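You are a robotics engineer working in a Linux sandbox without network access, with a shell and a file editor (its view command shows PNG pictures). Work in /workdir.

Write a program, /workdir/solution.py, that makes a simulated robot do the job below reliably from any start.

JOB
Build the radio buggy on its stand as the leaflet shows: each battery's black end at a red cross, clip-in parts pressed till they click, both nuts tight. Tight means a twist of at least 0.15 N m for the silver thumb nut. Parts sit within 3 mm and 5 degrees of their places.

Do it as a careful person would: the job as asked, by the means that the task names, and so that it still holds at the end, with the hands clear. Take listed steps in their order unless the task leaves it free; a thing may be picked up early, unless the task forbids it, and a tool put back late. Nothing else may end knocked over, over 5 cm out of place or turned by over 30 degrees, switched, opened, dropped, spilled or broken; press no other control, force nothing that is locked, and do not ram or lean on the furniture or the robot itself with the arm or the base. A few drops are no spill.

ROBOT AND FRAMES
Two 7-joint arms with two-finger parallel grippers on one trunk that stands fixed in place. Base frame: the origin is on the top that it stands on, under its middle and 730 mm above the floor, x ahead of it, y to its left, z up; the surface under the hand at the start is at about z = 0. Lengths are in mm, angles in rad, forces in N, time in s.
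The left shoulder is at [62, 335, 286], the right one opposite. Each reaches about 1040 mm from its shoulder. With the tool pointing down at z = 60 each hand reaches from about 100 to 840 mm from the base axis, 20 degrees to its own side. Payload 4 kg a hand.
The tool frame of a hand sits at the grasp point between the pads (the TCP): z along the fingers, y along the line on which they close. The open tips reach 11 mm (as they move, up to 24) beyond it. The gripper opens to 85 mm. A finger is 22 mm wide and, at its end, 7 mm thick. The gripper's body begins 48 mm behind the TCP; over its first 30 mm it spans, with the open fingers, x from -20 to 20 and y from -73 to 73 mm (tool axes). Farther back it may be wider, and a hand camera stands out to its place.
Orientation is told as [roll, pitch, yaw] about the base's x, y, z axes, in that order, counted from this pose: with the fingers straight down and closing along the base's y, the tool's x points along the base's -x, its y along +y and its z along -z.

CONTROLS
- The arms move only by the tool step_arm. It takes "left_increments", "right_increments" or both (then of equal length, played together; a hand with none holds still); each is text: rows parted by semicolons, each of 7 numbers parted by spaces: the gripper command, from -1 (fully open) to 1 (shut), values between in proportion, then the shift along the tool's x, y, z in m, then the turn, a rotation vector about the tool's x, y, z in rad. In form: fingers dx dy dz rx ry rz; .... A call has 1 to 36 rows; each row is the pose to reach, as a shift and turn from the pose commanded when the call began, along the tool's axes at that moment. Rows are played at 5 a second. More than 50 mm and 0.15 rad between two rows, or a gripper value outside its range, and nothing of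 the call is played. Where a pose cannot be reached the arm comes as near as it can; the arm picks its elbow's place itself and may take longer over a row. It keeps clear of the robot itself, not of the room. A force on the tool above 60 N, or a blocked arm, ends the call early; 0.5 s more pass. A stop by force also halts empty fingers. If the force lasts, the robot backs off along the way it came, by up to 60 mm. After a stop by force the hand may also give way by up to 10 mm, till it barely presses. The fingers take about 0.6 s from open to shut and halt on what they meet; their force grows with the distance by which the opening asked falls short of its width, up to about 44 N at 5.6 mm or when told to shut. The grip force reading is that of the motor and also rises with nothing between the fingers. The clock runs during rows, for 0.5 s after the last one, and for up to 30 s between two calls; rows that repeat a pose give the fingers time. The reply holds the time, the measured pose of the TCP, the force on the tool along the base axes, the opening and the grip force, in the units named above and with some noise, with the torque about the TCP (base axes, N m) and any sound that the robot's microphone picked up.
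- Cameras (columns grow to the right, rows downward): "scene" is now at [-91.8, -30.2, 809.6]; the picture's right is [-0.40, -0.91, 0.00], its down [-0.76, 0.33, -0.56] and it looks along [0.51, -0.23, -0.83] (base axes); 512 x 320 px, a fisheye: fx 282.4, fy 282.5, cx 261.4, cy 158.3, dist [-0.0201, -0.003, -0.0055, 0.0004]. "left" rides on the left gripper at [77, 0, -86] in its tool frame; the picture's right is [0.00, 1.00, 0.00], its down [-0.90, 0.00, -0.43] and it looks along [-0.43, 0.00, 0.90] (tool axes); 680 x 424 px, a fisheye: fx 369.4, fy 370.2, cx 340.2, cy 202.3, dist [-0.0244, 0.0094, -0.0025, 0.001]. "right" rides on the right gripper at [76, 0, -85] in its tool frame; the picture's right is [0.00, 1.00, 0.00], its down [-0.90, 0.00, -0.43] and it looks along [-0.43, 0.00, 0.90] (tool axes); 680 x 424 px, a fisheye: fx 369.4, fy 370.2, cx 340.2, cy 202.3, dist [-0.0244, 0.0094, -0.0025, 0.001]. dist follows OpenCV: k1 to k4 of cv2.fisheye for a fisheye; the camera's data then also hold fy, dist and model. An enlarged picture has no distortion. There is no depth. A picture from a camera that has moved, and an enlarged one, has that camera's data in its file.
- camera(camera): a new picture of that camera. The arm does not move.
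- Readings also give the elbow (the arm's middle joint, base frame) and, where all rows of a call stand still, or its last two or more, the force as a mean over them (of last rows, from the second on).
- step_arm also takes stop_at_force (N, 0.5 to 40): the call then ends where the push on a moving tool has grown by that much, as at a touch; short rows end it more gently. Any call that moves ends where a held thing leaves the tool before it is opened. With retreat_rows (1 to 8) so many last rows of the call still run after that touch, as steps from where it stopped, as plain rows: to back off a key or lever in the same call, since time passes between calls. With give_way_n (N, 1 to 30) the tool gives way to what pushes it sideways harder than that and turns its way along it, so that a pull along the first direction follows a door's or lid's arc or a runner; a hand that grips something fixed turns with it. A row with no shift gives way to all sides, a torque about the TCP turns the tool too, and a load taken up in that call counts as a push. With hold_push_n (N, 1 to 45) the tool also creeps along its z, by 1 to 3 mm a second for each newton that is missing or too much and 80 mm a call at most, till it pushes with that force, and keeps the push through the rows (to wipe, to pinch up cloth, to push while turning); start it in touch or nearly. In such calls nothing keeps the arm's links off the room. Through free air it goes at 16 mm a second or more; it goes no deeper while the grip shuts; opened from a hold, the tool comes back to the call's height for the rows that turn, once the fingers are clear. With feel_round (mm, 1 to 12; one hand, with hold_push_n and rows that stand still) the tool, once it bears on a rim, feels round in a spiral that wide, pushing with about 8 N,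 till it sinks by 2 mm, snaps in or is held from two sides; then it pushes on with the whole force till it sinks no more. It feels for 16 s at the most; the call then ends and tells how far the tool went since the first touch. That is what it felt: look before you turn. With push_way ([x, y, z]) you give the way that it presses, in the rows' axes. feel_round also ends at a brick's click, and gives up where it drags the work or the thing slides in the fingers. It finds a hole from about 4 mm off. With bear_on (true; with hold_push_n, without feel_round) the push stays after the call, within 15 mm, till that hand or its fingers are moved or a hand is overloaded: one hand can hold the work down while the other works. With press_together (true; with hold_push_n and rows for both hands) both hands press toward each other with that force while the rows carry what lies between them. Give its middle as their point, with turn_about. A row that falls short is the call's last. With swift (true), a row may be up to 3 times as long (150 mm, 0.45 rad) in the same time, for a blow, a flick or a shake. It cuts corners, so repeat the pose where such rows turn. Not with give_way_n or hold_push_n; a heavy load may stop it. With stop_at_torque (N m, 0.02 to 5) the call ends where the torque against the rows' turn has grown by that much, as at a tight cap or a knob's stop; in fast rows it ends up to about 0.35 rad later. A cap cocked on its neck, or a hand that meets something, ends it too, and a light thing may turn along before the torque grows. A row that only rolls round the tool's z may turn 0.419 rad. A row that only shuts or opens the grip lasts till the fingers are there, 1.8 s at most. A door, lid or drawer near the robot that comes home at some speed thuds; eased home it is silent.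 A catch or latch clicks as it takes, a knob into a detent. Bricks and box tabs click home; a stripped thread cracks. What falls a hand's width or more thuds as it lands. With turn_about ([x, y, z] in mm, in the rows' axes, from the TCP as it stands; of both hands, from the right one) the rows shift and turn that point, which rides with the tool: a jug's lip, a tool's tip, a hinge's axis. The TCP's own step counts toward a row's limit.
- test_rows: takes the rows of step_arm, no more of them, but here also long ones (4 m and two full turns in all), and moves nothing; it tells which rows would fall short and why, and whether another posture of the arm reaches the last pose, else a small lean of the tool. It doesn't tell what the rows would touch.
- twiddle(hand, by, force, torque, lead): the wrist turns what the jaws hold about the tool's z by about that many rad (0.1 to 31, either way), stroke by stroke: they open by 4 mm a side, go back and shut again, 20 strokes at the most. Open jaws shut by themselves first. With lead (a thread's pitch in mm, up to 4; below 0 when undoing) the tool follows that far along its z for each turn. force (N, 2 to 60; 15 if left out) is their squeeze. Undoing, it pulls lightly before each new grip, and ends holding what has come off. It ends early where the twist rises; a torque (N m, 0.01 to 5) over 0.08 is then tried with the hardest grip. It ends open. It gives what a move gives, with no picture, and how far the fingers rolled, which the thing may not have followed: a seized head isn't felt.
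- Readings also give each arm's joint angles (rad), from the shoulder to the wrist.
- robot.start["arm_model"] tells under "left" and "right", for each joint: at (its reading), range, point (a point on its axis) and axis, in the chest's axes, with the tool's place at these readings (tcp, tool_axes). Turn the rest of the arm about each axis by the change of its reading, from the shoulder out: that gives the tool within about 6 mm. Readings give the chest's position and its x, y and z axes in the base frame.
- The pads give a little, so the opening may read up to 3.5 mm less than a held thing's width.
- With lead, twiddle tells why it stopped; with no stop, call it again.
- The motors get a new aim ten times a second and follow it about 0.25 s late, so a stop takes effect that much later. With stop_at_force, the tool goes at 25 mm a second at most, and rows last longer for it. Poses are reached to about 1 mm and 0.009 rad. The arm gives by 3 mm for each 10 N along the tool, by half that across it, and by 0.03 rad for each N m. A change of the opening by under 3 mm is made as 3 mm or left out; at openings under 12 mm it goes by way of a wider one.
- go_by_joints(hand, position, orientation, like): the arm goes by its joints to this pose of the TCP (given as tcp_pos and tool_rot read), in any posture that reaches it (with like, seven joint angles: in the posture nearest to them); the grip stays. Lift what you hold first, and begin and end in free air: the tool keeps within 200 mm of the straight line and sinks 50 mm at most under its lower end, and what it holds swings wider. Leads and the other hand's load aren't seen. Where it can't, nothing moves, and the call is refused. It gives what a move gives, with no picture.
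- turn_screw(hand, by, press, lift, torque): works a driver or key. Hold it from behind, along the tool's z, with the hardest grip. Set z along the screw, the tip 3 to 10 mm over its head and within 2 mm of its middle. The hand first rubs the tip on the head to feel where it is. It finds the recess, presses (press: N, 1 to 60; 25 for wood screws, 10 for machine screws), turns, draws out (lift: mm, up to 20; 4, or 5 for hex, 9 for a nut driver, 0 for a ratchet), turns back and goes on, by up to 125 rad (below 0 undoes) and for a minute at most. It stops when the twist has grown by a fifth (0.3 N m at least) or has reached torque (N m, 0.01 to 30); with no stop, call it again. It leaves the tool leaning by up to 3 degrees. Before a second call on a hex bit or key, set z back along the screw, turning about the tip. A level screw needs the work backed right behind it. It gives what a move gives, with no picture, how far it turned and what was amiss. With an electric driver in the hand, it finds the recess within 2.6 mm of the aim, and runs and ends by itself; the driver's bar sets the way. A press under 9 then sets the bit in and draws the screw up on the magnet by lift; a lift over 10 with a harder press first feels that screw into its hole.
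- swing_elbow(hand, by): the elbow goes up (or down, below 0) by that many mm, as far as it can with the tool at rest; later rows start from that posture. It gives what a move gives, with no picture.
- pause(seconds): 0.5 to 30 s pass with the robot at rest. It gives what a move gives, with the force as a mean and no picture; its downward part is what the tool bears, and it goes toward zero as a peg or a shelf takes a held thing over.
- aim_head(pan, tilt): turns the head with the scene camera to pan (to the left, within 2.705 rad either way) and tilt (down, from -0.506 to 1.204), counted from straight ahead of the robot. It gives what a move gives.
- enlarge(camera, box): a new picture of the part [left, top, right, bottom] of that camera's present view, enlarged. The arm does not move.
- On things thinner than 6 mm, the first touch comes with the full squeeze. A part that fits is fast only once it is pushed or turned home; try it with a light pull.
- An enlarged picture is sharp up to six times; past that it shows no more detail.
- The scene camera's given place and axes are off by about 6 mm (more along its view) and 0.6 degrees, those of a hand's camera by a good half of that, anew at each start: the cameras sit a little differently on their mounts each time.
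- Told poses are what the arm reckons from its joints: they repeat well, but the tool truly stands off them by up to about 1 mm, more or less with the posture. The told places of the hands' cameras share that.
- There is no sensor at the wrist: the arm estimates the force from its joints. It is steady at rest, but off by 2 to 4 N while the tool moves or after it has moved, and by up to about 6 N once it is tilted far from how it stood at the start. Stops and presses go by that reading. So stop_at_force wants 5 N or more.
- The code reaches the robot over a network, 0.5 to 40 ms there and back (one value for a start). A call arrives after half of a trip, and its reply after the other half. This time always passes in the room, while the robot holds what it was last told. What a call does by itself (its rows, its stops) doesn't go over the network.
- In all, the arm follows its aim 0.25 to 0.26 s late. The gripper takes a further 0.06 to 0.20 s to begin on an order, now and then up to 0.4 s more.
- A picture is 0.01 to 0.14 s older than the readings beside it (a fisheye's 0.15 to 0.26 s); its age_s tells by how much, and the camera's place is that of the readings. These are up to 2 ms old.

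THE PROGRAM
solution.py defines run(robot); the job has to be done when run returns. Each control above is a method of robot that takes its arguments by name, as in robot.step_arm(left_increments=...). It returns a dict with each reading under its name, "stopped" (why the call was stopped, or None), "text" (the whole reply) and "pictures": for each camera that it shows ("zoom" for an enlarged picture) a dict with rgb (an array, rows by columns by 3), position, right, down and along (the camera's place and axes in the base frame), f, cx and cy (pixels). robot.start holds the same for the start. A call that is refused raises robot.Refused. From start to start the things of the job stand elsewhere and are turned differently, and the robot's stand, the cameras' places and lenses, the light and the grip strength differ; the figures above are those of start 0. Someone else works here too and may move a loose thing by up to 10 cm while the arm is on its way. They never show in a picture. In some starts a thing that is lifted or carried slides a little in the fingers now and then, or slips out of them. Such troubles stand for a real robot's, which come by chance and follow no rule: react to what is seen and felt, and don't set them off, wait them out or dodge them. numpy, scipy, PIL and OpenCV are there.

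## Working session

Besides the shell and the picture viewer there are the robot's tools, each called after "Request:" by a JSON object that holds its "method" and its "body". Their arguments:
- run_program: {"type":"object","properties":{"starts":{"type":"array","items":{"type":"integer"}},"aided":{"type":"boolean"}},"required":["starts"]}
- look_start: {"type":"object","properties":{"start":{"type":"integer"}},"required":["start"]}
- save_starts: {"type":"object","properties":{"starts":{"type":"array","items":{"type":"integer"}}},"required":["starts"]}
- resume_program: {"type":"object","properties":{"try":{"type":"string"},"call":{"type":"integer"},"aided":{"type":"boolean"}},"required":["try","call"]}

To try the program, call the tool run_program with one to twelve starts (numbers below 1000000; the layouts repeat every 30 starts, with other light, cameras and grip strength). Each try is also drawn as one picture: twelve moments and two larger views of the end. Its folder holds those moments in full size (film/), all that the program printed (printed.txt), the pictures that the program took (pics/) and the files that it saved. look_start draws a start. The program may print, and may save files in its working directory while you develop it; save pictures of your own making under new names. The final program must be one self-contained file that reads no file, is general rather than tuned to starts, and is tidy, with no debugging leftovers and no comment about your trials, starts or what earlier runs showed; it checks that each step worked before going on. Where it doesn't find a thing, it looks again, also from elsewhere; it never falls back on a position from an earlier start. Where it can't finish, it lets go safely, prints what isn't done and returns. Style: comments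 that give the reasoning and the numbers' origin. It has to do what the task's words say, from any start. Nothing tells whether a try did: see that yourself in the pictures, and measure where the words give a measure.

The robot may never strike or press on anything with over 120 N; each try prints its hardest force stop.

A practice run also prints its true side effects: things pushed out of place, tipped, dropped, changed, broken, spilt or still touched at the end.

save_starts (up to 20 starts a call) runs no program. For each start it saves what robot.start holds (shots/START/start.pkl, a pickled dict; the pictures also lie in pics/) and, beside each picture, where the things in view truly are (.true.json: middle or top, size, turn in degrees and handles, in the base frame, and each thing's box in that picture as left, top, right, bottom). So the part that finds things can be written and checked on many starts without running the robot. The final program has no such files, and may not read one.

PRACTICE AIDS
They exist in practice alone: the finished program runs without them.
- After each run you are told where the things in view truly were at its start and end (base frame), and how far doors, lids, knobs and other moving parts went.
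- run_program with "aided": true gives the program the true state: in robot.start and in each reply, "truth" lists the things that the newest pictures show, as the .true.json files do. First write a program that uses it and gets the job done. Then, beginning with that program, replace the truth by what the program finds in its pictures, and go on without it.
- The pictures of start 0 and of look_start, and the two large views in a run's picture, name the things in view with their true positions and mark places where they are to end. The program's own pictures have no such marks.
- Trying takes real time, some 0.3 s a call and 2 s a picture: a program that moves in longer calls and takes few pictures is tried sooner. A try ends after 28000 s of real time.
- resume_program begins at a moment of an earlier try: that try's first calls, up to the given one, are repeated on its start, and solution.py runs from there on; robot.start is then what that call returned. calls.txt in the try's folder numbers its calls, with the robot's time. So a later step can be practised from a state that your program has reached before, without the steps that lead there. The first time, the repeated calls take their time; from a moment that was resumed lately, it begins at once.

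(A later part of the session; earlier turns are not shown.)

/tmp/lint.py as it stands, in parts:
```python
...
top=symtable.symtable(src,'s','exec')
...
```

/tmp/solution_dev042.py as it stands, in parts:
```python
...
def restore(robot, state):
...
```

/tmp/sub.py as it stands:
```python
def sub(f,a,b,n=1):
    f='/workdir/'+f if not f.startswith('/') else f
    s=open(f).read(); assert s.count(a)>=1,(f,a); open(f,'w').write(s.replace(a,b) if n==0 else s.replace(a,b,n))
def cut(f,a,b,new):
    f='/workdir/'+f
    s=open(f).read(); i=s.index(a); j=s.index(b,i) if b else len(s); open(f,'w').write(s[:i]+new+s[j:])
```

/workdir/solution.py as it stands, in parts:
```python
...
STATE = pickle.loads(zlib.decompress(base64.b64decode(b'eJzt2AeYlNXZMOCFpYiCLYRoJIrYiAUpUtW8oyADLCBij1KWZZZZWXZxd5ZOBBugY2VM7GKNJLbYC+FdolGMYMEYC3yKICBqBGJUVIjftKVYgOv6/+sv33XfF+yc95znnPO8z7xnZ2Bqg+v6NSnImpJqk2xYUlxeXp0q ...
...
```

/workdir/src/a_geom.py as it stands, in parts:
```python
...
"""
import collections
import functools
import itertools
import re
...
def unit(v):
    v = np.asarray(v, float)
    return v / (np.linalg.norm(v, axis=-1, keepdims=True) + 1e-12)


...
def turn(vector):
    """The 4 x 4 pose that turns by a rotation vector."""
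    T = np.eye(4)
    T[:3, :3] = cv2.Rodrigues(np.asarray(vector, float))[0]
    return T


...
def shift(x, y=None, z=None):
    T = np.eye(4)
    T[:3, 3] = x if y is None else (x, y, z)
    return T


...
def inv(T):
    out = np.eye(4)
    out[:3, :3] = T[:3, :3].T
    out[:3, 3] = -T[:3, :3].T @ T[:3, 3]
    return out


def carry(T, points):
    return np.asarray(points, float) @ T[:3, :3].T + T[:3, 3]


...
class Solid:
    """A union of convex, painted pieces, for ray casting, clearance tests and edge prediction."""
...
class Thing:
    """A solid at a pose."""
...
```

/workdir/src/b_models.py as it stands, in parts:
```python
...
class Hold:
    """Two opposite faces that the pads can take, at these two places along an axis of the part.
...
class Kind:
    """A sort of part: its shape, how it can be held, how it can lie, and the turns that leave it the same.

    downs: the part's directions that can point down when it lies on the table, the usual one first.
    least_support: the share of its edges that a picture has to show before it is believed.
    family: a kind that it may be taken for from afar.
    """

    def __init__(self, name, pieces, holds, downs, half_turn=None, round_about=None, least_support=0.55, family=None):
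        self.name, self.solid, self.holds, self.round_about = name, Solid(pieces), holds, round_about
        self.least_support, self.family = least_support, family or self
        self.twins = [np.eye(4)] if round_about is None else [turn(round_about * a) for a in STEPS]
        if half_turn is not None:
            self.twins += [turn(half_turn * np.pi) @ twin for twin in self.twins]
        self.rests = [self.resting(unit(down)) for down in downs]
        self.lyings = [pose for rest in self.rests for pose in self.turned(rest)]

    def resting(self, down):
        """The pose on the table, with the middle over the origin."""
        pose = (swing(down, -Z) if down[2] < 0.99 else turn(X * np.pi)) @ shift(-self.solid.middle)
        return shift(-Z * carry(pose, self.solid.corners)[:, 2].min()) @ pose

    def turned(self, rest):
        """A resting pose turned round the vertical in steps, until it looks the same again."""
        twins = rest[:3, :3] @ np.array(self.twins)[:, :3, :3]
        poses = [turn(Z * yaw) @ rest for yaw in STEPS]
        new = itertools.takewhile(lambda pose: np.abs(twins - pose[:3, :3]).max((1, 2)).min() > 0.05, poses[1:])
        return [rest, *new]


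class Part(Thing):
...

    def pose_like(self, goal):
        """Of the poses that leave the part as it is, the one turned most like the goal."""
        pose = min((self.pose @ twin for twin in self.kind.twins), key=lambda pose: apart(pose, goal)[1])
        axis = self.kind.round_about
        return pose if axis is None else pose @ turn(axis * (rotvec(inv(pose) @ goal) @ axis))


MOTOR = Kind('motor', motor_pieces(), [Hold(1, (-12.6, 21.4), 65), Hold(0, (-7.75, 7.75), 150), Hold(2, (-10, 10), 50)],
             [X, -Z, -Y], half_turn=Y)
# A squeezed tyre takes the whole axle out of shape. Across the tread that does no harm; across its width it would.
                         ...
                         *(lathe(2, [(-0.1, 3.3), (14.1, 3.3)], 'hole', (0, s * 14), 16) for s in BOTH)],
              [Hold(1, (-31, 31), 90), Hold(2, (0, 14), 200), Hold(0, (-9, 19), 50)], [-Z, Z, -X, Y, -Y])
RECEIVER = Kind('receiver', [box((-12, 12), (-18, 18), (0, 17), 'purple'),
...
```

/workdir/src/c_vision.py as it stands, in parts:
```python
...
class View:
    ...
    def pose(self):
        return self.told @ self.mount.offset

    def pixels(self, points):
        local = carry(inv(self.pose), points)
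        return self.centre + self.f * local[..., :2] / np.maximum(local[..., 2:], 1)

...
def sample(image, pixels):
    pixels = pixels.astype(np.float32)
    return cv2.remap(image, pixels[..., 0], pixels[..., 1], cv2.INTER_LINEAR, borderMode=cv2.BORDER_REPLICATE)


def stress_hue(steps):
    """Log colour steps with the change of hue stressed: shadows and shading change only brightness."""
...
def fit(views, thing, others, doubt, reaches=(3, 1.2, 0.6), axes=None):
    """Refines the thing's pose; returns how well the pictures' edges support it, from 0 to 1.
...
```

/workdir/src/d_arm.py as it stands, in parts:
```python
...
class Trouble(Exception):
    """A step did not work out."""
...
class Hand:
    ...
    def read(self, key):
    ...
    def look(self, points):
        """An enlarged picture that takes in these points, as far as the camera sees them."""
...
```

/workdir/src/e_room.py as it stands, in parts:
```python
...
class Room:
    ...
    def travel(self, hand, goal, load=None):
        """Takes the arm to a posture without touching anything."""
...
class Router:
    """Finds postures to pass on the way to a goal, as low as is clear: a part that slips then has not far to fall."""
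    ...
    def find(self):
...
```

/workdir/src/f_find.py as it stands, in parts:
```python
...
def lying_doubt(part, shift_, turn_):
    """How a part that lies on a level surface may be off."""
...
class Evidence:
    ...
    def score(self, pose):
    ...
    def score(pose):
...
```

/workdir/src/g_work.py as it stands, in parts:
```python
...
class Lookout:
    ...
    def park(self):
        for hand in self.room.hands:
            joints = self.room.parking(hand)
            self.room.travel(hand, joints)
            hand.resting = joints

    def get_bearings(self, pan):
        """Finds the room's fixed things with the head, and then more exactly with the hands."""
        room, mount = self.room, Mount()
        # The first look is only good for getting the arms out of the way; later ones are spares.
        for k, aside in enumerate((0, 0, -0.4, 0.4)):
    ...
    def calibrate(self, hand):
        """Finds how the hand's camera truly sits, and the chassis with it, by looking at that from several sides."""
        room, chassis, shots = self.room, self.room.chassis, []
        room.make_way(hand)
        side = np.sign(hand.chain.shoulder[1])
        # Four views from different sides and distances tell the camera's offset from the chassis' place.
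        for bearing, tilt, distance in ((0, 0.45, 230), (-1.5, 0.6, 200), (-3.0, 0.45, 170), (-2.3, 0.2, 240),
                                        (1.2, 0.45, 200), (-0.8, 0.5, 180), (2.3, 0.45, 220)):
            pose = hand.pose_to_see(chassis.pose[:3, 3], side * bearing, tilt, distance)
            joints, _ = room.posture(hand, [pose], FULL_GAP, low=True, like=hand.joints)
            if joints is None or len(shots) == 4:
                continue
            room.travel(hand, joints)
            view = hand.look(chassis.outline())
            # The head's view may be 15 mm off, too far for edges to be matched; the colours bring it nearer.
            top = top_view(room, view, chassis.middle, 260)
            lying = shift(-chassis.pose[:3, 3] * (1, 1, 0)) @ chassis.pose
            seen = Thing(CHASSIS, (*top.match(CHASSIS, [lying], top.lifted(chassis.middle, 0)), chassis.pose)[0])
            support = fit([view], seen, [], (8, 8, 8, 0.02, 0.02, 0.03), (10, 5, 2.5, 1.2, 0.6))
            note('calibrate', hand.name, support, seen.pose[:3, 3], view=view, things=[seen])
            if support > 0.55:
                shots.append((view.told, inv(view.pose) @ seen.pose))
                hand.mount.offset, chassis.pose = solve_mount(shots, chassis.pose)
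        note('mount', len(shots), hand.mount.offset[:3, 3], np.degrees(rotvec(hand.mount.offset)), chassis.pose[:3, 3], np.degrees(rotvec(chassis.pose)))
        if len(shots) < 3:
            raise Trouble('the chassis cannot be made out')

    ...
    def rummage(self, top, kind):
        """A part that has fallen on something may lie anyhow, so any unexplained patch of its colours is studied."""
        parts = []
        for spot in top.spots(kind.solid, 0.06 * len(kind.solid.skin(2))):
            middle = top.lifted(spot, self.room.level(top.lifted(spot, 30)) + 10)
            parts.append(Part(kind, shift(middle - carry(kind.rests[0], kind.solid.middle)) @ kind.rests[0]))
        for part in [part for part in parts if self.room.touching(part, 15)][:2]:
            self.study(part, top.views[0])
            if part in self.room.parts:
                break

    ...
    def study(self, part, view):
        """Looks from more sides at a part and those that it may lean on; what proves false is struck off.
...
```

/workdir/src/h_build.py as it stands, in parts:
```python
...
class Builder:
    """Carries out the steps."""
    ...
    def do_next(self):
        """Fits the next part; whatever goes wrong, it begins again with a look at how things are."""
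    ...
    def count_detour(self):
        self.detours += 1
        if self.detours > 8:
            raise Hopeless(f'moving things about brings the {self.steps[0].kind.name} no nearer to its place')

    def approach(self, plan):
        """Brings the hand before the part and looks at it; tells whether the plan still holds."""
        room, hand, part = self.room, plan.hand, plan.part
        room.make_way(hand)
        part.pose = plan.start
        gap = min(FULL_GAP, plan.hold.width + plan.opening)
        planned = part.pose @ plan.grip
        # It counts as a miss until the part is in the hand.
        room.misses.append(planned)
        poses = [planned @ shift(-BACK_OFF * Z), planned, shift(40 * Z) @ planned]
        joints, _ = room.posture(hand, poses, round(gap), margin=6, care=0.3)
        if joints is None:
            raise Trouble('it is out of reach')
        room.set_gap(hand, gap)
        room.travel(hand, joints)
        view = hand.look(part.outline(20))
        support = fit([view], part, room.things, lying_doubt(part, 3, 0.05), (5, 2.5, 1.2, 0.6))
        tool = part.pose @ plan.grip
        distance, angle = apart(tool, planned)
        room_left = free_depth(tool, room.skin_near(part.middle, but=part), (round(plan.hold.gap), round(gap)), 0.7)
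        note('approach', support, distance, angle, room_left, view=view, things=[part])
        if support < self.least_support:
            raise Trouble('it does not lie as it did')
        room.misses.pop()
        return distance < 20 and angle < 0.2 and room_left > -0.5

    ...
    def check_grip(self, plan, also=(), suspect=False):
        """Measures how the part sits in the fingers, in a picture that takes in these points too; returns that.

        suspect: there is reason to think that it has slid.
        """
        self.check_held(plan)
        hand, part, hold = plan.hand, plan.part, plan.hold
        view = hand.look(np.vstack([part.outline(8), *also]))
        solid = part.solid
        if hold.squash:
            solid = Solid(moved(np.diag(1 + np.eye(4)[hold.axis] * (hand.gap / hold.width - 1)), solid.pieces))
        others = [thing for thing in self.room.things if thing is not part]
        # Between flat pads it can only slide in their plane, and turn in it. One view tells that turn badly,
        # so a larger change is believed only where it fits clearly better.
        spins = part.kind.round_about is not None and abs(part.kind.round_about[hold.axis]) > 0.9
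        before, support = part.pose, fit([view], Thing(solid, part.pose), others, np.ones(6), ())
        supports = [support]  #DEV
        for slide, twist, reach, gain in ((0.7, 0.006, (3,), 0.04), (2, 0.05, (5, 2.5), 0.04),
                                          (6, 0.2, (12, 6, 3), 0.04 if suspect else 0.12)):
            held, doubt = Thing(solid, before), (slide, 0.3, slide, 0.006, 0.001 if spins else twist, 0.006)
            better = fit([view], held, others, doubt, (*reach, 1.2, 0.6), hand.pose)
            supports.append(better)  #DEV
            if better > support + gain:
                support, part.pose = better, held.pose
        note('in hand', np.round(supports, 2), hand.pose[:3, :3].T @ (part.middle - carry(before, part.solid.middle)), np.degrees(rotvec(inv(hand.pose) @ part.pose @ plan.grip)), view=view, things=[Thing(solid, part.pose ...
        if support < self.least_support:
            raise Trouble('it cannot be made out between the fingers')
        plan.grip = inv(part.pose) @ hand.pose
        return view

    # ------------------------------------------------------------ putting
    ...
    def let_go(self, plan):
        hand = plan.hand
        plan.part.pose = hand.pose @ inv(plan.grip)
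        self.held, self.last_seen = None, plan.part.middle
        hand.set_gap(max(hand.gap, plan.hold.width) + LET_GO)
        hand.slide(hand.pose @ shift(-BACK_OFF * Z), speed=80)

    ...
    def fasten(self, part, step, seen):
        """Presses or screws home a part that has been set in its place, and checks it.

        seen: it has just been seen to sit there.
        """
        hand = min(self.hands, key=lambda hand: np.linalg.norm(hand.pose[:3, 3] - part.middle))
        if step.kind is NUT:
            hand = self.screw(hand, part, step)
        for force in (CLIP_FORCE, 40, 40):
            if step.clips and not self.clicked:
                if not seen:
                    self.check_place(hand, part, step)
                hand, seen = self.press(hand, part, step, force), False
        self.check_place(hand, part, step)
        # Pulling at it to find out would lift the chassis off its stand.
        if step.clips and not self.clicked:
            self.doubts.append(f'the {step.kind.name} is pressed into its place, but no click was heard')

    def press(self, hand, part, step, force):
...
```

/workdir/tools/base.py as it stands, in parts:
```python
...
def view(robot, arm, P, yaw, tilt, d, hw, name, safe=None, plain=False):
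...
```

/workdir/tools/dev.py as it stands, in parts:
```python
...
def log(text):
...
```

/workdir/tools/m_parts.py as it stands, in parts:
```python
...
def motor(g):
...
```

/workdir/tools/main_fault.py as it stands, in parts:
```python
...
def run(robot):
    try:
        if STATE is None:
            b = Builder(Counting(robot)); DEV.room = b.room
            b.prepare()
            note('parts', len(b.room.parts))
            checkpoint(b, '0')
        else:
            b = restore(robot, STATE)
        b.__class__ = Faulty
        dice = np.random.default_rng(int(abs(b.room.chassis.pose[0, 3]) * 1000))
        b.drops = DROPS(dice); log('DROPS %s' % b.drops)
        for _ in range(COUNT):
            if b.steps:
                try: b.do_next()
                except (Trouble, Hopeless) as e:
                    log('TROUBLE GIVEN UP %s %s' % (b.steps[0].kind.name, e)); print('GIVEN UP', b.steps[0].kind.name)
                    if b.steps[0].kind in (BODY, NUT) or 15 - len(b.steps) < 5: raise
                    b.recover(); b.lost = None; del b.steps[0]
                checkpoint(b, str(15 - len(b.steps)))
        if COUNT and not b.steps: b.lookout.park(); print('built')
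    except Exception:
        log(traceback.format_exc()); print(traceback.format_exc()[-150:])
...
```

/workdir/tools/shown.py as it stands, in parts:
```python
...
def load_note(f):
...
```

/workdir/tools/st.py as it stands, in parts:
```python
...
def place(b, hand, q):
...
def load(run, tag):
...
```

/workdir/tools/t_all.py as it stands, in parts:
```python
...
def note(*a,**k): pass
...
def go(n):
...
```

```bash
cd /workdir; cp -r src /tmp/src_044; cat /tmp/sub.py; cat >> src/f_find.py <<'E'


def roll_scores(view, pose, rolls):
    """How well the picture bears out that the motor is rolled about its shaft by each of these angles.

    Being nearly round, it fits its edges much the same in any roll. What tells is how wide its red cap looks,
    the sharp creases beside a flat, and that a flat mirrors evenly where a round side does not.
    """
    eye = carry(inv(pose), view.pose[:3, 3])
    far, ahead, pixel = np.hypot(eye[0], eye[2]), unit(eye * (1, 0, 1)), np.linalg.norm(eye) / view.f
    across, along = np.arange(-12, 12, 0.05), np.arange(-12, 12, 0.5)
    bulge = np.sqrt(np.maximum(100 - across ** 2, 0))[:, None]

    def steps(pixels):
        """The steps in colour over twice so many pixels, all across the cap and all across the can."""
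        sides = [(across[:, None] + s * pixels * pixel) * (1 - bulge / far) * np.cross(Y, ahead) for s in (-1, 1)]
        low, high = (sample(view.log, view.pixels(carry(pose, side + bulge * ahead + along[:, None, None] * Y)))
                     for side in sides)
        return np.array([np.median((high - low)[rows], axis=0) for rows in (along < -8.4, along > -7.4)])

    # A highlight's edge grows with the span that it is taken over; a crease is all there within two pixels.
    narrow, wide = (np.linalg.norm(stress_hue(steps(pixels)), axis=2) for pixels in (1, 3))
    crease = np.log1p((0.5, 1) @ (narrow - wide / 3).clip(0) / 0.024).clip(0, 2) / 2 - 0.5
    reddening = (steps(2)[0] @ (1, -1, 0) * -np.sign(across)).clip(0)
    rim = 0.6 * (reddening / (reddening + 0.15)) ** 2
    slope = np.linalg.norm(steps(4)[1], axis=1) / (8 * pixel)
    even = np.cumsum((0.03 - slope) / (0.03 + slope)) * 0.05 / 12.6
    # The outline begins at the creases of the flat that faces the eye. The shaft may be 1.5 mm off to the side.
    arc = np.linspace(0.684, np.pi - 0.684, 15)
    angles = ((rolls - np.arctan2(eye[0], eye[2])) % np.pi - np.pi / 2)[:, None] + np.r_[-arc, arc]
    outline, off = 10 * np.sin(angles) * far / (far - 10 * np.cos(angles)), np.arange(-1.5, 1.6, 0.1)[:, None, None]
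    rims, creases = np.c_[outline.min(1) - 0.15, outline.max(1) + 0.15], outline[:, [0, 15]]
    inner = (np.abs(creases - rims) > 0.65) & (np.cos(angles[:, [0, 15]]) > 0.1)
    scores = (np.interp(rims + off, across, rim) + np.interp(creases + off, across, crease) * inner
              + np.interp(creases + (0.4, -0.4) + off, across, even) * (-1, 1) - 0.05 * off ** 2)
    return scores.sum(2).max(0)


def correct_roll(view, motor, others):
    """Rolls the motor's pose about its shaft where the picture is clearly for that."""
    rolls = np.radians(np.arange(-90, 90, 2))
    scores = roll_scores(view, motor.pose, rolls)
    side_on = abs(unit(view.pose[:3, 3] - motor.middle) @ motor.pose[:3, 1]) < 0.8
    note('roll', np.degrees(rolls[scores.argmax()]), scores.max() - scores[np.abs(rolls) < 0.04].max(), side_on)
    if side_on and scores.max() > scores[np.abs(rolls) < 0.04].max() + 0.4:
        motor.pose = motor.pose @ turn(Y * rolls[scores.argmax()])
        fit([view], motor, others, (1.5, 1.5, 1.5, 0.01, 0.01, 0.01))
E
cat > /tmp/roll10.py <<'E'
exec(open('/workdir/tools/shown.py').read().split("if __name__")[0])
from multiprocessing import Pool
R=pickle.load(open('/tmp/roll2.pkl','rb'))
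rolls=np.radians(np.arange(-90,90,2))
def job(r):
    if r[1] not in('approach','in','inspect','placed') or r[4]<0.6: return []
    v=load_note('/workdir/runs/'+r[0]); m=[t for t in v.things if t.solid is MOTOR.solid][0]
    others=v.others+[t for t in v.things if t is not m]
    run,call=r[0].split('/n'); call=int(call[:4]); true=0
    if run=='041_start12' or run=='044_start41' and call>=124: true=90
    if run=='043_start31' and call>=176 or run=='044_start77' and call>=214: true=np.nan
    out=[]
    for wrong in (0,10,-25,90):
        t=Thing(m.solid,m.pose@turn(Y*np.radians(wrong)))
        fit([v],t,others,(1,1,1,0.003,0.003,0.003),(3,1.5,0.6))
        S=roll_scores(v,t.pose,rolls)
        out.append((r[0],r[1],wrong,(true-wrong+90)%180-90,np.degrees(rolls[S.argmax()]),S.max()-S[np.abs(rolls)<0.04].max(),abs(unit(v.pose[:3,3]-t.middle)@t.pose[:3,1])))
    return out
with Pool(2) as p: O=[o for x in p.map(job,R,10) for o in x]
pickle.dump(O,open('/tmp/roll10.pkl','wb'))
E
cat > /tmp/roll11.py <<'E'
import pickle,numpy as np
np.set_printoptions(suppress=True,precision=2,linewidth=200)
O=pickle.load(open('/tmp/roll10.pkl','rb'))
for kind in ('inspect','approach','in','placed'):
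  for endon in (0,1):
    for t in (0,-10,25,-90):
        A=np.array([o[3:] for o in O if o[1]==kind and o[3]==t and (o[6]>0.4)==endon])
        if not len(A): continue
        e=np.abs((A[:,1]-t+90)%180-90)
        print(kind,endon,t,len(A),'err',np.percentile(e,[50,90,98,100]),'gain',np.percentile(A[:,2],[0,2,10,50,90,98,100]),'along',A[:,3].max().round(2))
for o in O:
    if np.isnan(o[3]) and o[2]==0: print(o[0],o[1],np.array(o[4:]))
E
OMP_NUM_THREADS=1 python3 /tmp/roll10.py; python3 /tmp/roll11.py
```

```text
def sub(f,a,b,n=1):
    f='/workdir/'+f if not f.startswith('/') else f
    s=open(f).read(); assert s.count(a)>=1,(f,a); open(f,'w').write(s.replace(a,b) if n==0 else s.replace(a,b,n))
def cut(f,a,b,new):
    f='/workdir/'+f
    s=open(f).read(); i=s.index(a); j=s.index(b,i) if b else len(s); open(f,'w').write(s[:i]+new+s[j:])
inspect 0 0 51 err [0. 2. 2. 4.] gain [0.   0.   0.   0.   0.   0.   0.01] along 0.35
inspect 0 -10 49 err [2. 2. 4. 4.] gain [0.09 0.1  0.16 0.23 0.56 0.71 1.03] along 0.35
inspect 0 25 49 err [1.  1.4 3.  3. ] gain [0.36 0.46 0.78 1.47 1.71 1.84 1.85] along 0.35
inspect 0 -90 51 err [2. 4. 6. 6.] gain [0.4  0.4  0.53 1.13 1.25 1.35 1.49] along 0.35
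inspect 1 0 4 err [2.   3.4  3.88 4.  ] gain [0.   0.   0.   0.   0.01 0.02 0.02] along 0.5
inspect 1 -10 4 err [2.   3.4  3.88 4.  ] gain [0.25 0.26 0.26 0.3  0.36 0.38 0.38] along 0.5
inspect 1 25 4 err [1.   2.4  2.88 3.  ] gain [0.58 0.6  0.65 0.81 1.23 1.36 1.4 ] along 0.5
inspect 1 -90 4 err [ 2.   59.4  79.08 84.  ] gain [0.42 0.43 0.45 0.55 0.65 0.67 0.67] along 0.5
approach 0 0 135 err [ 2.  2.  2. 10.] gain [0.   0.   0.   0.   0.   0.   0.05] along 0.09
approach 0 -10 133 err [ 2.  2.  2. 10.] gain [0.   0.25 0.56 0.69 0.85 1.2  1.24] along 0.09
approach 0 25 133 err [ 1.  3.  3. 47.] gain [0.36 0.54 1.03 1.41 1.52 1.85 1.97] along 0.09
approach 0 -90 135 err [ 2.  2.  2. 10.] gain [0.43 0.75 0.93 1.12 1.46 1.6  2.06] along 0.08
approach 1 0 10 err [2. 4. 4. 4.] gain [0.   0.   0.   0.   0.02 0.03 0.03] along 0.66
approach 1 -10 10 err [1. 4. 4. 4.] gain [0.1  0.1  0.12 0.26 0.51 0.64 0.68] along 0.66
approach 1 25 10 err [3. 3. 3. 3.] gain [0.23 0.31 0.61 0.98 1.48 1.71 1.76] along 0.66
approach 1 -90 10 err [0. 2. 2. 2.] gain [0.23 0.24 0.25 0.31 0.87 1.26 1.35] along 0.66
in 0 0 139 err [ 0. 12. 14. 28.] gain [0.   0.   0.   0.   0.18 0.37 0.45] along 0.09
in 0 -10 133 err [ 2. 12. 14. 54.] gain [0.   0.   0.   0.54 1.11 1.27 1.39] along 0.09
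in 0 25 133 err [ 1.  10.6 37.  53. ] gain [0.1  0.24 0.53 1.08 1.83 1.99 2.17] along 0.09
in 0 -90 139 err [ 2.  10.4 16.  32. ] gain [0.23 0.5  0.79 1.16 1.4  1.85 2.05] along 0.09
in 1 0 18 err [2. 4. 4. 4.] gain [0.   0.   0.   0.   0.04 0.08 0.09] along 0.79
in 1 -10 18 err [2.   4.   5.32 6.  ] gain [0.18 0.2  0.25 0.62 0.98 1.03 1.04] along 0.79
in 1 25 18 err [3.  3.6 5.  5. ] gain [1.03 1.03 1.08 1.23 1.39 1.4  1.41] along 0.79
in 1 -90 18 err [ 2. 88. 88. 88.] gain [0.   0.   0.   0.25 0.95 1.12 1.15] along 0.79
placed 0 0 54 err [ 0.    3.4  11.76 24.  ] gain [0.   0.   0.   0.   0.01 0.34 0.92] along 0.28
placed 0 -10 46 err [ 0.  12.  30.6 90. ] gain [0.22 0.25 0.36 0.52 0.75 0.78 0.8 ] along 0.28
placed 0 25 46 err [ 1. 23. 31. 85.] gain [0.   0.   0.26 1.   1.24 1.4  1.48] along 0.28
placed 0 -90 54 err [ 0.    3.4  11.64 24.  ] gain [0.01 0.82 0.88 1.05 1.26 1.35 1.39] along 0.28
043_start31/n0176_46.pkl placed [-6.   0.4  0. ]
043_start31/n0184_48.pkl placed [-10.     0.24   0.19]
043_start31/n0189_50.pkl placed [-2.    0.    0.19]
043_start31/n0194_52.pkl placed [-4.    0.05  0.19]
044_start77/n0214_33.pkl inspect [-2.  0.  0.]
044_start77/n0223_39.pkl approach [-2.    0.    0.42]
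044_start77/n0228_40.pkl in [-6.    0.04  0.58]
044_start77/n0236_42.pkl inspect [2. 0. 0.]
044_start77/n0246_45.pkl approach [6.   0.29 0.03]
044_start77/n0251_46.pkl in [6.   0.47 0.  ]
044_start77/n0254_47.pkl in [-4.    0.11  0.  ]
044_start77/n0256_49.pkl in [28.    0.84  0.  ]
044_start77/n0261_51.pkl in [22.    0.07  0.  ]
044_start77/n0263_53.pkl in [2. 0. 0.]
044_start77/n0270_56.pkl placed [12.    0.33  0.01]
```

```bash
cd /workdir; sed -n 13,40p src/e_room.py; sed -n 100,163p src/e_room.py; grep -n "rests\b\|twins\|half_turn" src/[c-h]*.py | grep -v "^src/e_room.py:3[0-9][0-9]"
```

```text
class Room:
    """Everything that is known to stand about."""

    def __init__(self, hands):
        self.hands = hands
        self.chassis = None
        self.racks, self.parts = [], []
        # The only furniture known at first is the head on its pole, which leans back. Each arm stands on a foot.
        pole = [lathe(2, [(0, 54), (30, 54)], 'robot', sides=12), box((-45, 62), (-30, 30), (0, 150), 'robot'),
                prism(1, [(35, 130), (-45, 130), (-215, 640), (-140, 640)], (-28, 28), 'robot'),
                box((-600, -125), (-110, 110), (620, 1000), 'robot')]
        self.furniture = [Thing(Solid(pole), np.eye(4))]
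        foot = Solid([lathe(2, [(0, 50), (240, 50)], 'robot', sides=12),
                      lathe(2, [(200, 50), (240, 70), (340, 70)], 'robot', sides=12)])
        self.feet = [Thing(foot, shift(*hand.chain.shoulder[:2], 0)) for hand in hands]
        self.table = None       # its near right and far left corners
        self.misses = []        # poses of the tool in which a grip has failed
        self.dead_ends = []     # arms, each with a posture to which it has found no way

    @property
    def things(self):
        """The low things on the table."""
        return [thing for thing in (self.chassis, *self.racks, *self.parts) if thing is not None]

    @property
    def tall(self):
        """The things that the whole arm has to keep clear of."""
        return [*self.furniture, *self.feet]
            found.append(gaps.min(1))
        return np.column_stack(of_hand), np.column_stack(of_arm)

    def spare(self, hand, joints, gap, load=None, low=True):
        """For each posture, the least of its clearances."""
        return np.hstack(self.clearances(hand, joints, gap, load, low)).min(1)

    def posture(self, hand, poses, gap, load=None, low=False, margin=12, like=None, care=1.0):
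        """Joint angles for the first of some nearby poses, all of which can be reached, or None; and their cost."""
        found = []
        for swivel, flipped in itertools.product((0, 0.35, -0.35, 0.7, -0.7), (False, True)):
            postures = (hand.chain.posture(pose, swivel, flipped, care) for pose in poses)
            joints = list(itertools.takewhile(lambda q: q is not None, postures))
            if len(joints) == len(poses) and np.ptp(joints, axis=0).max() < 0.9:
                # It is awkward to reach backwards, to roll the forearm over, and to hold the wrist nearly straight.
                back, roll, bend = np.abs(joints[0][[0, 4, 5]])
                cost = 0.7 * abs(swivel) + 1.5 * max(0, back - 1.5) + 0.5 * max(0, roll - 1.3) + 2 * max(0, 0.45 - bend)
                cost += sum(3 for other, end in self.dead_ends
                            if other is hand and np.abs(joints[0] - end)[:6].max() < 0.6)
                found.append((cost + (0 if like is None else np.abs(joints[0] - like).max()), np.array(joints)))
        best = None, np.inf
        for cost, joints in sorted(found, key=lambda item: item[0]):
            if cost < best[1]:
                spare = self.spare(hand, joints, gap, load, low).min()
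                cost += max(0, 25 - spare) / 15
                if spare > margin and cost < best[1]:
                    best = joints[0], cost
        return best

    def travel(self, hand, goal, load=None):
        """Takes the arm to a posture without touching anything."""
        way = Router(self, hand, goal, load).find()
        if way is None:
            self.dead_ends.append((hand, goal))
            raise Trouble(f'the {hand.name} arm has no clear way')
        for joints in way:
            if np.abs(joints - hand.joints).max() > 0.02:
                hand.go(joints)

    def set_gap(self, hand, gap):
        """Opens or shuts empty jaws, after rising to where they have room for that and would not pinch anything."""
        near = self.skin_near(hand.pose[:3, 3])
        for rise in range(0, 121, 20):
            points = carry(inv(shift(rise * Z) @ hand.pose), near)
            if all(jaws(round(g)).clearance(points).min(initial=np.inf) > 4 for g in np.linspace(hand.gap, gap, 6)):
                break
        if rise:
            hand.slide(shift(rise * Z) @ hand.aim)
        hand.set_gap(gap)

    def parking(self, hand):
        """A posture out of the other arm's way: high enough to be passed under, and as far out as the walls allow."""
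        for swung in (0.6, 0.4, 0.2, 0, -0.2):
            joints = hand.chain.signs * (swung * np.sign(hand.chain.shoulder[1]), -0.1, 0, 1.2, 0, 1.5, 0)
            if self.spare(hand, joints, FULL_GAP).min() > 25:
                break
        return joints

    def make_way(self, hand):
        """Parks the other arm."""
        other = self.hands[1 - self.hands.index(hand)]
        if np.abs(other.joints - other.resting).max() > 0.1:
            self.travel(other, other.resting)

src/e_room.py:436:    for rest in part.kind.rests:
src/f_find.py:260:        judged = [(max(score, 50) * part.support ** 3 * (1.3 if part.rests_like(part.kind.rests[0]) else 1), part)
src/g_work.py:152:            parts.append(Part(kind, shift(middle - carry(kind.rests[0], kind.solid.middle)) @ kind.rests[0]))
```

```bash
cd /workdir; grep -E "REFUSED|calibrate|mount|went|bearings" runs/044_start77/log.txt | head -40 | sed -e 's/  */ /g; s/\[ /[/g; s/ \]/]/g' | cut -c1-220; sed -n '/    def go(/,/^    def [a-z_]*(self.*):$/p' src/d_arm.py | head -40
```

```text
 8 13.2 went left 0.01 [457.1 328.7 582.2] took 7.92 at [-0. -0.1 -0.01 1.2 0.01 1.5 -0.]
 9 21.1 went right 0.03 [389.2 -553.5 581.3] took 7.86 at [-0.57 -0.1 0.02 1.2 0.01 1.5 -0.]
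 17 27.4 went left 0.04 [452. 55.3 341.7] took 2.69 at [0.39 0.34 -0.48 1.4 0.34 1.34 0.62]
 18 29.9 went left 0.02 [183.6 -133.4 160.5] took 2.50 at [0.74 0.78 -1.01 1.6 0.71 1.16 1.23]
 19 29.9 calibrate left 0.76 [212.39 -149.59 27.21]
 20 39.4 went left 0.01 [205.7 -116.2 126.5] took 4.72 at [0.56 0.78 -1.07 1.83 0.89 0.9 2.63]
 21 39.4 calibrate left 0.78 [211.09 -151.81 31.43]
 22 40.8 went left 0.01 [201.3 -106.7 160.1] took 0.93 at [0.52 0.72 -1.14 1.82 0.82 0.96 2.67]
 23 43.4 went left 0.04 [222.8 -142.5 112.1] took 2.60 at [0.76 0.58 -0.59 2.05 1.01 0.28 2.72]
 24 46.1 went left 0.01 [206.3 -138.9 152.3] took 2.70 at [1.03 0.43 -0.01 2.27 1.12 -0.41 2.85]
 25 49.6 went left 0.04 [107.6 -214.6 151.6] took 3.50 at [1.31 0.6 0.2 1.8 2.09 -0.8 1.95]
 26 53.0 went left 0.01 [209.3 -165.6 147.7] took 3.40 at [1.66 0.77 0.5 1.34 3. -1.23 1.09]
REFUSED go_by_joints it found no way there; nothing moved {'hand': 'left', 'position': array([208.74, -161.72, 151.92]), 'orientation': array([0. , 0.24, -2.3]), 'like': array([1.86, 0.87, 0.93, 1.36, 2.69, -1.3 , 1.34])
 27 54.2 went left 0.03 [209.9 -159.2 144.8] took 1.20 at [1.75 0.81 0.69 1.35 2.87 -1.26 1.2]
REFUSED go_by_joints it found no way there; nothing moved {'hand': 'left', 'position': array([208.74, -161.72, 151.92]), 'orientation': array([0. , 0.24, -2.3]), 'like': array([1.86, 0.87, 0.93, 1.36, 2.69, -1.3 , 1.34])
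 28 55.2 went left 0.02 [209.6 -158.9 146.9] took 1.00 at [1.79 0.84 0.79 1.35 2.79 -1.28 1.25]
REFUSED go_by_joints it found no way there; nothing moved {'hand': 'left', 'position': array([208.74, -161.72, 151.92]), 'orientation': array([0. , 0.24, -2.3]), 'like': array([1.86, 0.87, 0.93, 1.36, 2.69, -1.3 , 1.34])
 36 60.6 went left 0.07 [334.9 -8. 142.3] took 2.52 at [1.73 0.79 1.14 1.75 2.62 -1.08 1.83]
 37 64.2 went left 0.03 [334.6 -138.3 117.5] took 3.60 at [1.59 0.69 0.83 1.84 2.22 -0.64 0.86]
 38 67.6 went left 0.01 [360.5 -184.9 146.6] took 3.40 at [1.48 0.6 0.56 1.93 1.77 -0.21 -0.09]
 39 73.9 went left 0.02 [329.1 0.5 149.9] took 6.30 at [1.26 0.41 0.02 2.12 0.93 0.65 -2.02]
 40 77.5 went left 0.01 [499.6 164.4 354.4] took 3.60 at [0.64 0.15 0.02 1.66 0.46 1.07 -1.]
 41 81.1 went left 0.07 [457.6 329. 582.1] took 3.60 at [0.07 -0.1 0.06 1.2 0.01 1.5 -0.01]
 42 81.8 went right 0.03 [389.1 -553.2 581.5] took 0.70 at [-0.57 -0.1 0.02 1.2 0.01 1.5 -0.]
 50 87.8 went left 0.03 [454.1 53. 339.8] took 2.62 at [0.42 0.34 -0.45 1.4 0.35 1.33 0.63]
 51 90.3 went left 0.02 [186.4 -135.3 155.4] took 2.50 at [0.74 0.79 -1. 1.59 0.72 1.17 1.24]
 52 90.3 calibrate left 0.76 [208.78 -149.37 31.4]
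 53 95.3 went left 0.01 [205.4 -116. 125.9] took 4.71 at [0.56 0.78 -1.07 1.83 0.89 0.9 2.62]
 54 95.3 calibrate left 0.79 [210.67 -151.64 32.33]
 55 96.8 went left 0.01 [200.8 -105. 159.8] took 1.04 at [0.52 0.72 -1.14 1.83 0.82 0.96 2.66]
 56 99.4 went left 0.05 [222.9 -141.9 112.2] took 2.60 at [0.76 0.58 -0.6 2.05 1.03 0.29 2.69]
 57 102.1 went left 0.02 [205.6 -139.2 152.3] took 2.70 at [1.02 0.43 -0.02 2.27 1.13 -0.41 2.83]
 58 105.6 went left 0.05 [107.9 -215. 151.8] took 3.50 at [1.3 0.59 0.18 1.81 2.08 -0.79 1.95]
 59 108.9 went left 0.00 [209.5 -166.1 147.1] took 3.30 at [1.65 0.77 0.49 1.34 3.01 -1.23 1.08]
REFUSED go_by_joints it found no way there; nothing moved {'hand': 'left', 'position': array([208.91, -162.21, 151.72]), 'orientation': array([0. , 0.24, -2.3]), 'like': array([1.86, 0.87, 0.93, 1.36, 2.69, -1.3 , 1.34])
 60 110.2 went left 0.02 [210.5 -159.5 144.4] took 1.30 at [1.75 0.82 0.69 1.35 2.86 -1.26 1.19]
REFUSED go_by_joints it found no way there; nothing moved {'hand': 'left', 'position': array([208.91, -162.21, 151.72]), 'orientation': array([0. , 0.24, -2.3]), 'like': array([1.86, 0.87, 0.93, 1.36, 2.69, -1.3 , 1.34])
 61 111.1 went left 0.03 [209.6 -159.6 146.3] took 0.90 at [1.79 0.84 0.78 1.35 2.8 -1.28 1.24]
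REFUSED go_by_joints it found no way there; nothing moved {'hand': 'left', 'position': array([208.91, -162.21, 151.72]), 'orientation': array([0. , 0.24, -2.3]), 'like': array([1.86, 0.87, 0.93, 1.36, 2.69, -1.3 , 1.34])
 69 116.0 went left 0.04 [232.3 -10.3 142.4] took 2.16 at [1.98 0.69 1.1 1.88 2.72 -1.03 1.56]
    def go(self, joints, splits=2):
        """Moves all joints evenly to these angles.

        Where the tool would stray by 200 mm or sag by 50 mm, the robot picks a detour that cannot be foreseen,
        or refuses. So a way is halved until it stays far from both.
        """
        poses = self.chain.forward(np.linspace(self.joints, joints, 9))[0]
        way, pose = poses[:, :3, 3], poses[-1]
        stray = np.linalg.norm(way - np.linspace(way[0], way[-1], 9), axis=1).max()
        if stray < 100 and way[:, 2].min() > way[[0, -1], 2].min() - 25:
            orientation = Rotation.from_matrix((pose @ TOOL_DOWN)[:3, :3]).as_euler('xyz')
            try:
                reply = self.session.call('go_by_joints', hand=self.name, position=pose[:3, 3].tolist(),
                                          orientation=orientation.tolist(), like=joints.tolist())
            except self.session.robot.Refused as refusal:
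                if not splits:
                    raise Trouble(refusal) from None
                splits -= 1
            else:
                self.aim = pose if apart(pose, self.pose)[0] < 1.5 else self.pose
                note('went', self.name, np.abs(self.joints - joints).max(), self.pose[:3, 3], 'took', DEV.took, 'at', self.joints)
                if reply['stopped']:
                    raise Trouble(reply['stopped'])
                return
        self.go((self.joints + joints) / 2, splits)
        self.go(joints, splits)

    def look(self, points):
```

```bash
cd /workdir; grep -n "\.go(" src/*.py; cat > /tmp/e1.py <<'E'
exec(open('/tmp/sub.py').read())
# refusals are dead ends
sub('src/d_arm.py','''            except self.session.robot.Refused as refusal:
                if not splits:
                    raise Trouble(refusal) from None
''','''            except self.session.robot.Refused:
                if not splits:
                    raise
''')
sub('src/e_room.py','''        way = Router(self, hand, goal, load).find()
        if way is None:
            self.dead_ends.append((hand, goal))
            raise Trouble(f'the {hand.name} arm has no clear way')
        for joints in way:
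            if np.abs(joints - hand.joints).max() > 0.02:
                hand.go(joints)
''','''        way = Router(self, hand, goal, load).find()
        if way is not None:
            with contextlib.suppress(hand.session.robot.Refused):
                for joints in way:
                    if np.abs(joints - hand.joints).max() > 0.02:
                        hand.go(joints)
                return
        self.dead_ends.append((hand, goal))
        raise Trouble(f'the {hand.name} arm has no clear way')
''')
sub('src/a_geom.py','import collections\n','import collections\nimport contextlib\n')
sub('src/g_work.py','''        # Four views from different sides and distances tell the camera's offset from the chassis' place.
''','''        # Four views from different sides and distances tell the camera's offset from the chassis' place.
        # The others are spares.
''')
sub('src/g_work.py','''(1.2, 0.45, 200), (-0.8, 0.5, 180), (2.3, 0.45, 220)):''','''(1.2, 0.45, 200), (-0.8, 0.5, 180), (2.3, 0.45, 220), (0.5, 0.25, 260)):''')
sub('src/g_work.py','''            room.travel(hand, joints)
            view = hand.look(chassis.outline())
''','''            try:
                room.travel(hand, joints)
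            except Trouble as trouble:
                print(f'a look at the chassis was left out: {trouble}')
                continue
            view = hand.look(chassis.outline())
''')
# flips
sub('src/b_models.py','''    family: a kind that it may be taken for from afar.
    """

    def __init__(self, name, pieces, holds, downs, half_turn=None, round_about=None, least_support=0.55, family=None):
        self.name, self.solid, self.holds, self.round_about = name, Solid(pieces), holds, round_about
        self.least_support, self.family = least_support, family or self
''','''    family: a kind that it may be taken for from afar.
    flip: a turn that leaves it looking the same, but upside down for its clip.
    """

    def __init__(self, name, pieces, holds, downs, half_turn=None, round_about=None, least_support=0.55, family=None,
                 flip=None):
        self.name, self.solid, self.holds, self.round_about = name, Solid(pieces), holds, round_about
        self.least_support, self.family, self.flip = least_support, family or self, flip
''')
sub('src/b_models.py','''        self.lyings = [pose for rest in self.rests for pose in self.turned(rest)]
''','''        self.lyings = [pose for rest in self.rests for pose in self.turned(rest)]
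        if flip is not None:
            self.rests += [rest @ flip for rest in self.rests if rest[2, :3] @ (rest @ flip)[2, :3] < 0]
''')
sub('src/b_models.py','''[X, -Z, -Y], half_turn=Y)''','''[-X, -Z, -Y], flip=turn(Y * np.pi))''')
sub('src/b_models.py','''Hold(0, (-9, 19), 50)], [-Z, Z, -X, Y, -Y])''','''Hold(0, (-9, 19), 50)], [-Z, -X, Y],
              flip=shift(14 * Z) @ turn(X * np.pi))''')
sub('src/b_models.py','''    def pose_like(self, goal):''','''    def face_like(self, last):
        """Where no picture tells which way up it is, takes it to be more like this pose, above all in what is up."""
        if self.kind.flip is not None:
            self.pose = max(self.pose, self.pose @ self.kind.flip,
                            key=lambda pose: (pose * last)[:3, :3].sum(1) @ (1, 1, 5))

    def pose_like(self, goal):''')
sub('src/e_room.py','''        self.misses = []        # poses''','''        self.left = {}          # for each kind, the pose in which a hand has last left it
        self.misses = []        # poses''')
sub('src/g_work.py','''            self.study(part, top.views[0])
        return part if part in room.parts else None''','''            self.study(part, top.views[0])
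        part.face_like(room.left.get(kind, kind.rests[0]))
        return part if part in room.parts else None''')
sub('src/h_build.py','''        plan.part.pose = hand.pose @ inv(plan.grip)
        self.held, self.last_seen = None, plan.part.middle''','''        plan.part.pose = self.room.left[plan.part.kind] = hand.pose @ inv(plan.grip)
        self.held, self.last_seen = None, plan.part.middle''')
sub('src/h_build.py','''        # Pulling at it to find out would lift the chassis off its stand.
        if step.clips and not self.clicked:
            self.doubts.append(f'the {step.kind.name} is pressed into its place, but no click was heard')
''','''        if step.clips and not self.clicked:
            if step.kind.flip is not None:
                self.room.left[step.kind], self.tried = part.pose @ step.kind.flip, True
                raise Trouble('it does not click, so it is turned over')
            # Pulling at it to find out would lift the chassis off its stand.
            self.doubts.append(f'the {step.kind.name} is pressed into its place, but no click was heard')
''')
sub('src/h_build.py','self.detours > 8','self.detours > 12')
# roll
sub('src/h_build.py','''        support = fit([view], part, room.things, lying_doubt(part, 3, 0.05), (5, 2.5, 1.2, 0.6))
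        tool =''','''        support = fit([view], part, room.things, lying_doubt(part, 3, 0.05), (5, 2.5, 1.2, 0.6))
        if part.kind is MOTOR and support > self.least_support:
            correct_roll(view, part, room.things, 0.2)
        tool =''')
sub('src/h_build.py','''        spins = part.kind.round_about is not None and abs(part.kind.round_about[hold.axis]) > 0.9
        before''','''        rolls = part.kind is MOTOR and hold.axis == 1
        spins = rolls or part.kind.round_about is not None and abs(part.kind.round_about[hold.axis]) > 0.9
        before''')
sub('src/h_build.py','''            raise Trouble('it cannot be made out between the fingers')
''','''            raise Trouble('it cannot be made out between the fingers')
        if rolls:       # it mirrors the fingers, so it takes more to believe a change
            correct_roll(view, part, others, 0.5)
''')
cut('src/f_find.py','def correct_roll',None,'''def correct_roll(view, motor, others, lead):
    """Rolls the motor's pose about its shaft, if the view is from its side and another roll leads by this score."""
    rolls = np.radians(np.arange(-90, 90, 2))
    scores = roll_scores(view, motor.pose, rolls)
    from_side = abs(unit(view.pose[:3, 3] - motor.middle) @ motor.pose[:3, 1]) < 0.8
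    note('roll', np.degrees(rolls[scores.argmax()]), scores.max() - scores[np.abs(rolls) < 0.04].max(), from_side)
    if from_side and scores.max() > scores[np.abs(rolls) < 0.04].max() + lead:
        motor.pose = motor.pose @ turn(Y * rolls[scores.argmax()])
        fit([view], motor, others, (1.5, 1.5, 1.5, 0.005, 0.005, 0.005))
''')
E
python3 /tmp/e1.py; python3 /tmp/lint.py; sed -n 1,25p src/a_geom.py; cat tools/t_all.py | head -60
```

```text
src/d_arm.py:207:        self.go((self.joints + joints) / 2, splits)
src/d_arm.py:208:        self.go(joints, splits)
src/e_room.py:137:                hand.go(joints)
unused def checkpoint
unused def truth_room
unused def run
unused def prepare
unused def do_next
unused attr info
unused global COUNT
unused global truth_room
unused global checkpoint
unused global run
"""Builds the radio buggy on its stand, step by step as the leaflet shows.

Every thing is a model of convex, painted pieces. The head's camera finds the room; the hands' cameras are calibrated
on the chassis and then find the parts, roughly by their colours and exactly by their edges. For each step a grip is
chosen that has room both where the part lies and where it belongs, if need be by way of the table. The part is
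measured in the fingers together with the buggy, set in by feel, pressed till it clicks or screwed tight, and checked
in a picture. Whatever goes wrong, the step begins again with a look at how things are.

A pose is a 4 x 4 matrix. Lengths are in mm, angles in rad, forces in N.
"""
import collections
import contextlib
import functools
import itertools
import re

import cv2
import numpy as np
from scipy.optimize import least_squares
from scipy.spatial import ConvexHull
from scipy.spatial.distance import cdist
from scipy.spatial.transform import Rotation

X, Y, Z = np.eye(3)
STEPS = np.radians(np.arange(0, 360, 15))       # the angles that are tried wherever a turn is free
"""t_all.py layouts...: plan every step with the truth, with routes"""
exec(open('/workdir/tools/offline.py').read())
def note(*a,**k): pass
def put(room,hand,q):
    T = hand.chain.forward(q)[0][0]; r = hand.session.reading
    r[hand.name + '_joint angles'] = list(q); r[hand.name + '_tcp_pos'] = list(T[:3, 3])
    r[hand.name + '_tool_rot'] = list(Rotation.from_matrix((T @ TOOL_DOWN)[:3, :3]).as_euler('xyz')); hand.aim = T
def lean(T): return np.degrees(np.arccos(np.clip(-T[2,2],-1,1)))
def route(room,hand,j,load=None):
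    way=Router(room,hand,j,load).find()
    if way is None: raise Trouble('no clear way')
    return len(way)
def routes(room,plan,h):
    hand=plan.hand; gap=round(min(85,plan.hold.width+plan.opening)); tool=plan.start@plan.grip
    for o in room.hands: put(room,o,o.resting)
    hand.session.reading[hand.name+'_finger_gap']=gap
    j,_=room.posture(hand,[tool@shift(-55*Z),tool,shift(40*Z)@tool],gap,margin=6,care=0.3)
    n=route(room,hand,j)
    j,_=room.posture(hand,[shift(40*Z)@tool],gap,margin=0,care=0.1,like=j); put(room,hand,j)
    hand.session.reading[hand.name+'_finger_gap']=plan.hold.gap
    load=(plan.part,plan.grip); tool=plan.goal@plan.grip
    gap=round(plan.hold.gap)
    js=[j for r in (0,15,35) for j in [room.posture(hand,[shift((h+r)*Z)@tool,tool],gap,load,margin=6,care=0.3)[0]] if j is not None]
    if not js: return n,'NO GOAL'
    sp=[round(float(room.spare(hand,[j],gap,load)[0])) for j in js]
    j=max(js,key=lambda j:min(MARGIN,room.spare(hand,[j],gap,load)[0]))
    m=route(room,hand,j,load)
    return (n,m) if max(sp)>=11 and max(n,m)<5 else (n,m,'NOTE',sp)
def go(n):
    room,H=setup(n); c=room.chassis.pose[:3,3]; room.table=np.array([c[0]-385,-900]),np.array([c[0]+425,c[1]+583])
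    print('== layout',n,c,len(room.parts),flush=True)
    for step in leaflet_steps([0,np.pi,0]):
        ps=[p for p in room.parts if p.kind is step.kind]
        if ps:
            part=ps[0]
            for other in room.parts:
                if other is not part and Thing(part.solid, room.chassis.pose@step.place).clearance(carry(other.pose, other.solid.skin(4)),40).min()<30:
                    t=time.process_time(); st=next(s for s in leaflet_steps([0,0,0]) if s.kind is other.kind)
                    plan=plan_stopover(Site(room,other,other.pose),Site(room,other,st.goal(room.chassis)))
                    print('  CLEAR',other.kind.name,other.middle[:2].round(),'for',step.kind.name,plan and (plan.cost,plan.goal[:2,3]),'%.0fs'%(time.process_time()-t))
                    if plan: other.pose=plan.goal
            for k in range(4):
                t=time.process_time()
                plan,direct=plan_next(room,part,step.goal(room.chassis))
                t=time.process_time()-t; t2=time.process_time()
                if plan is None: print('  NONE',step.kind.name,part.middle.round(),'%.0fs'%t,flush=True); break
                try: r=routes(room,plan,step.entry+22-step.let_go if direct else 25)
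                except Trouble as e: r=str(e).upper()
                t2=time.process_time()-t2
                if not direct or k or plan.cost>3.5 or t>15 or t2>15 or 'NO' in str(r) or ALL:
                    print('  %-13s %s %-5s %s cost %.1f ax %d lean %2.0f %2.0f route %s  %.0fs %.0fs'%(step.kind.name,part.middle[:2].round(),plan.hand.name,'direct' if direct else 'STOP  ',plan.cost,plan.hold.axis,lean(plan.start@plan.grip),lean(plan.goal@plan.grip),r,t,t2),flush=True)
                if direct: break
                part.pose=plan.goal
            room.parts.remove(part)
        room.chassis=Thing(Solid(room.chassis.solid.pieces+moved(step.place,step.kind.solid.pieces)),room.chassis.pose)
ALL='all' in sys.argv
if __name__=='__main__':
    for n in sys.argv[1:]:
        if n!='all': go(int(n))
```

```bash
cd /workdir; cat > /tmp/e2.py <<'E'
exec(open('/tmp/sub.py').read())
cut('src/b_models.py','    def face_like','    def pose_like','')
sub('src/g_work.py','part.face_like(room.left.get(kind, kind.rests[0]))','room.recall_face(part)')
sub('src/h_build.py','''            correct_roll(view, part, room.things, 0.2)
''','''            correct_roll(view, part, room.things, 0.2)
            room.recall_face(part)
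''')
sub('src/e_room.py','''        return [*self.furniture, *self.feet]
''','''        return [*self.furniture, *self.feet]

    def recall_face(self, part):
        """Where no picture tells which way up a part is, takes it to be as it was last left, or as it usually lies."""
        if part.kind.flip is not None:
            last = self.left.get(part.kind, part.kind.rests[0])
            # What is up counts more than how it is turned on the table.
            part.pose = max(part.pose, part.pose @ part.kind.flip,
                            key=lambda pose: (pose * last)[:3, :3].sum(1) @ (1, 1, 5))
''')
sub('tools/main_dev.py',"print('built')","print('built', b.doubts)")
sub('tools/main_fault.py',"print('built')","print('built', b.doubts)")
E
python3 /tmp/e2.py; cat > tools/main_flip.py <<'E'

class Tried(Builder):
    first = True
    def locate(self, step):
        if self.first: self.tried, self.first = True, False
        return Builder.locate(self, step)

def run(robot):
    try:
        b = restore(robot, STATE); b.__class__ = Tried
        for h in b.hands: h.asked_gap = h.gap
        b.last_seen = (b.room.chassis.pose @ b.steps[0].place)[:3, 3]
        b.room.parts = [p for p in b.room.parts if p.kind is not b.steps[0].kind]
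        b.do_next()
        print(b.session.sounds, b.doubts)
    except Exception:
        log(traceback.format_exc()); print(traceback.format_exc()[-350:])
E
COUNT=1 tools/mk.sh tools/main_dev.py runs/041_start12/state_0.pkl; grep -n "truth_room" -A22 tools/truth.py | grep -n -i "motor\|tilt" | head
```

```text
resume at call 75
```

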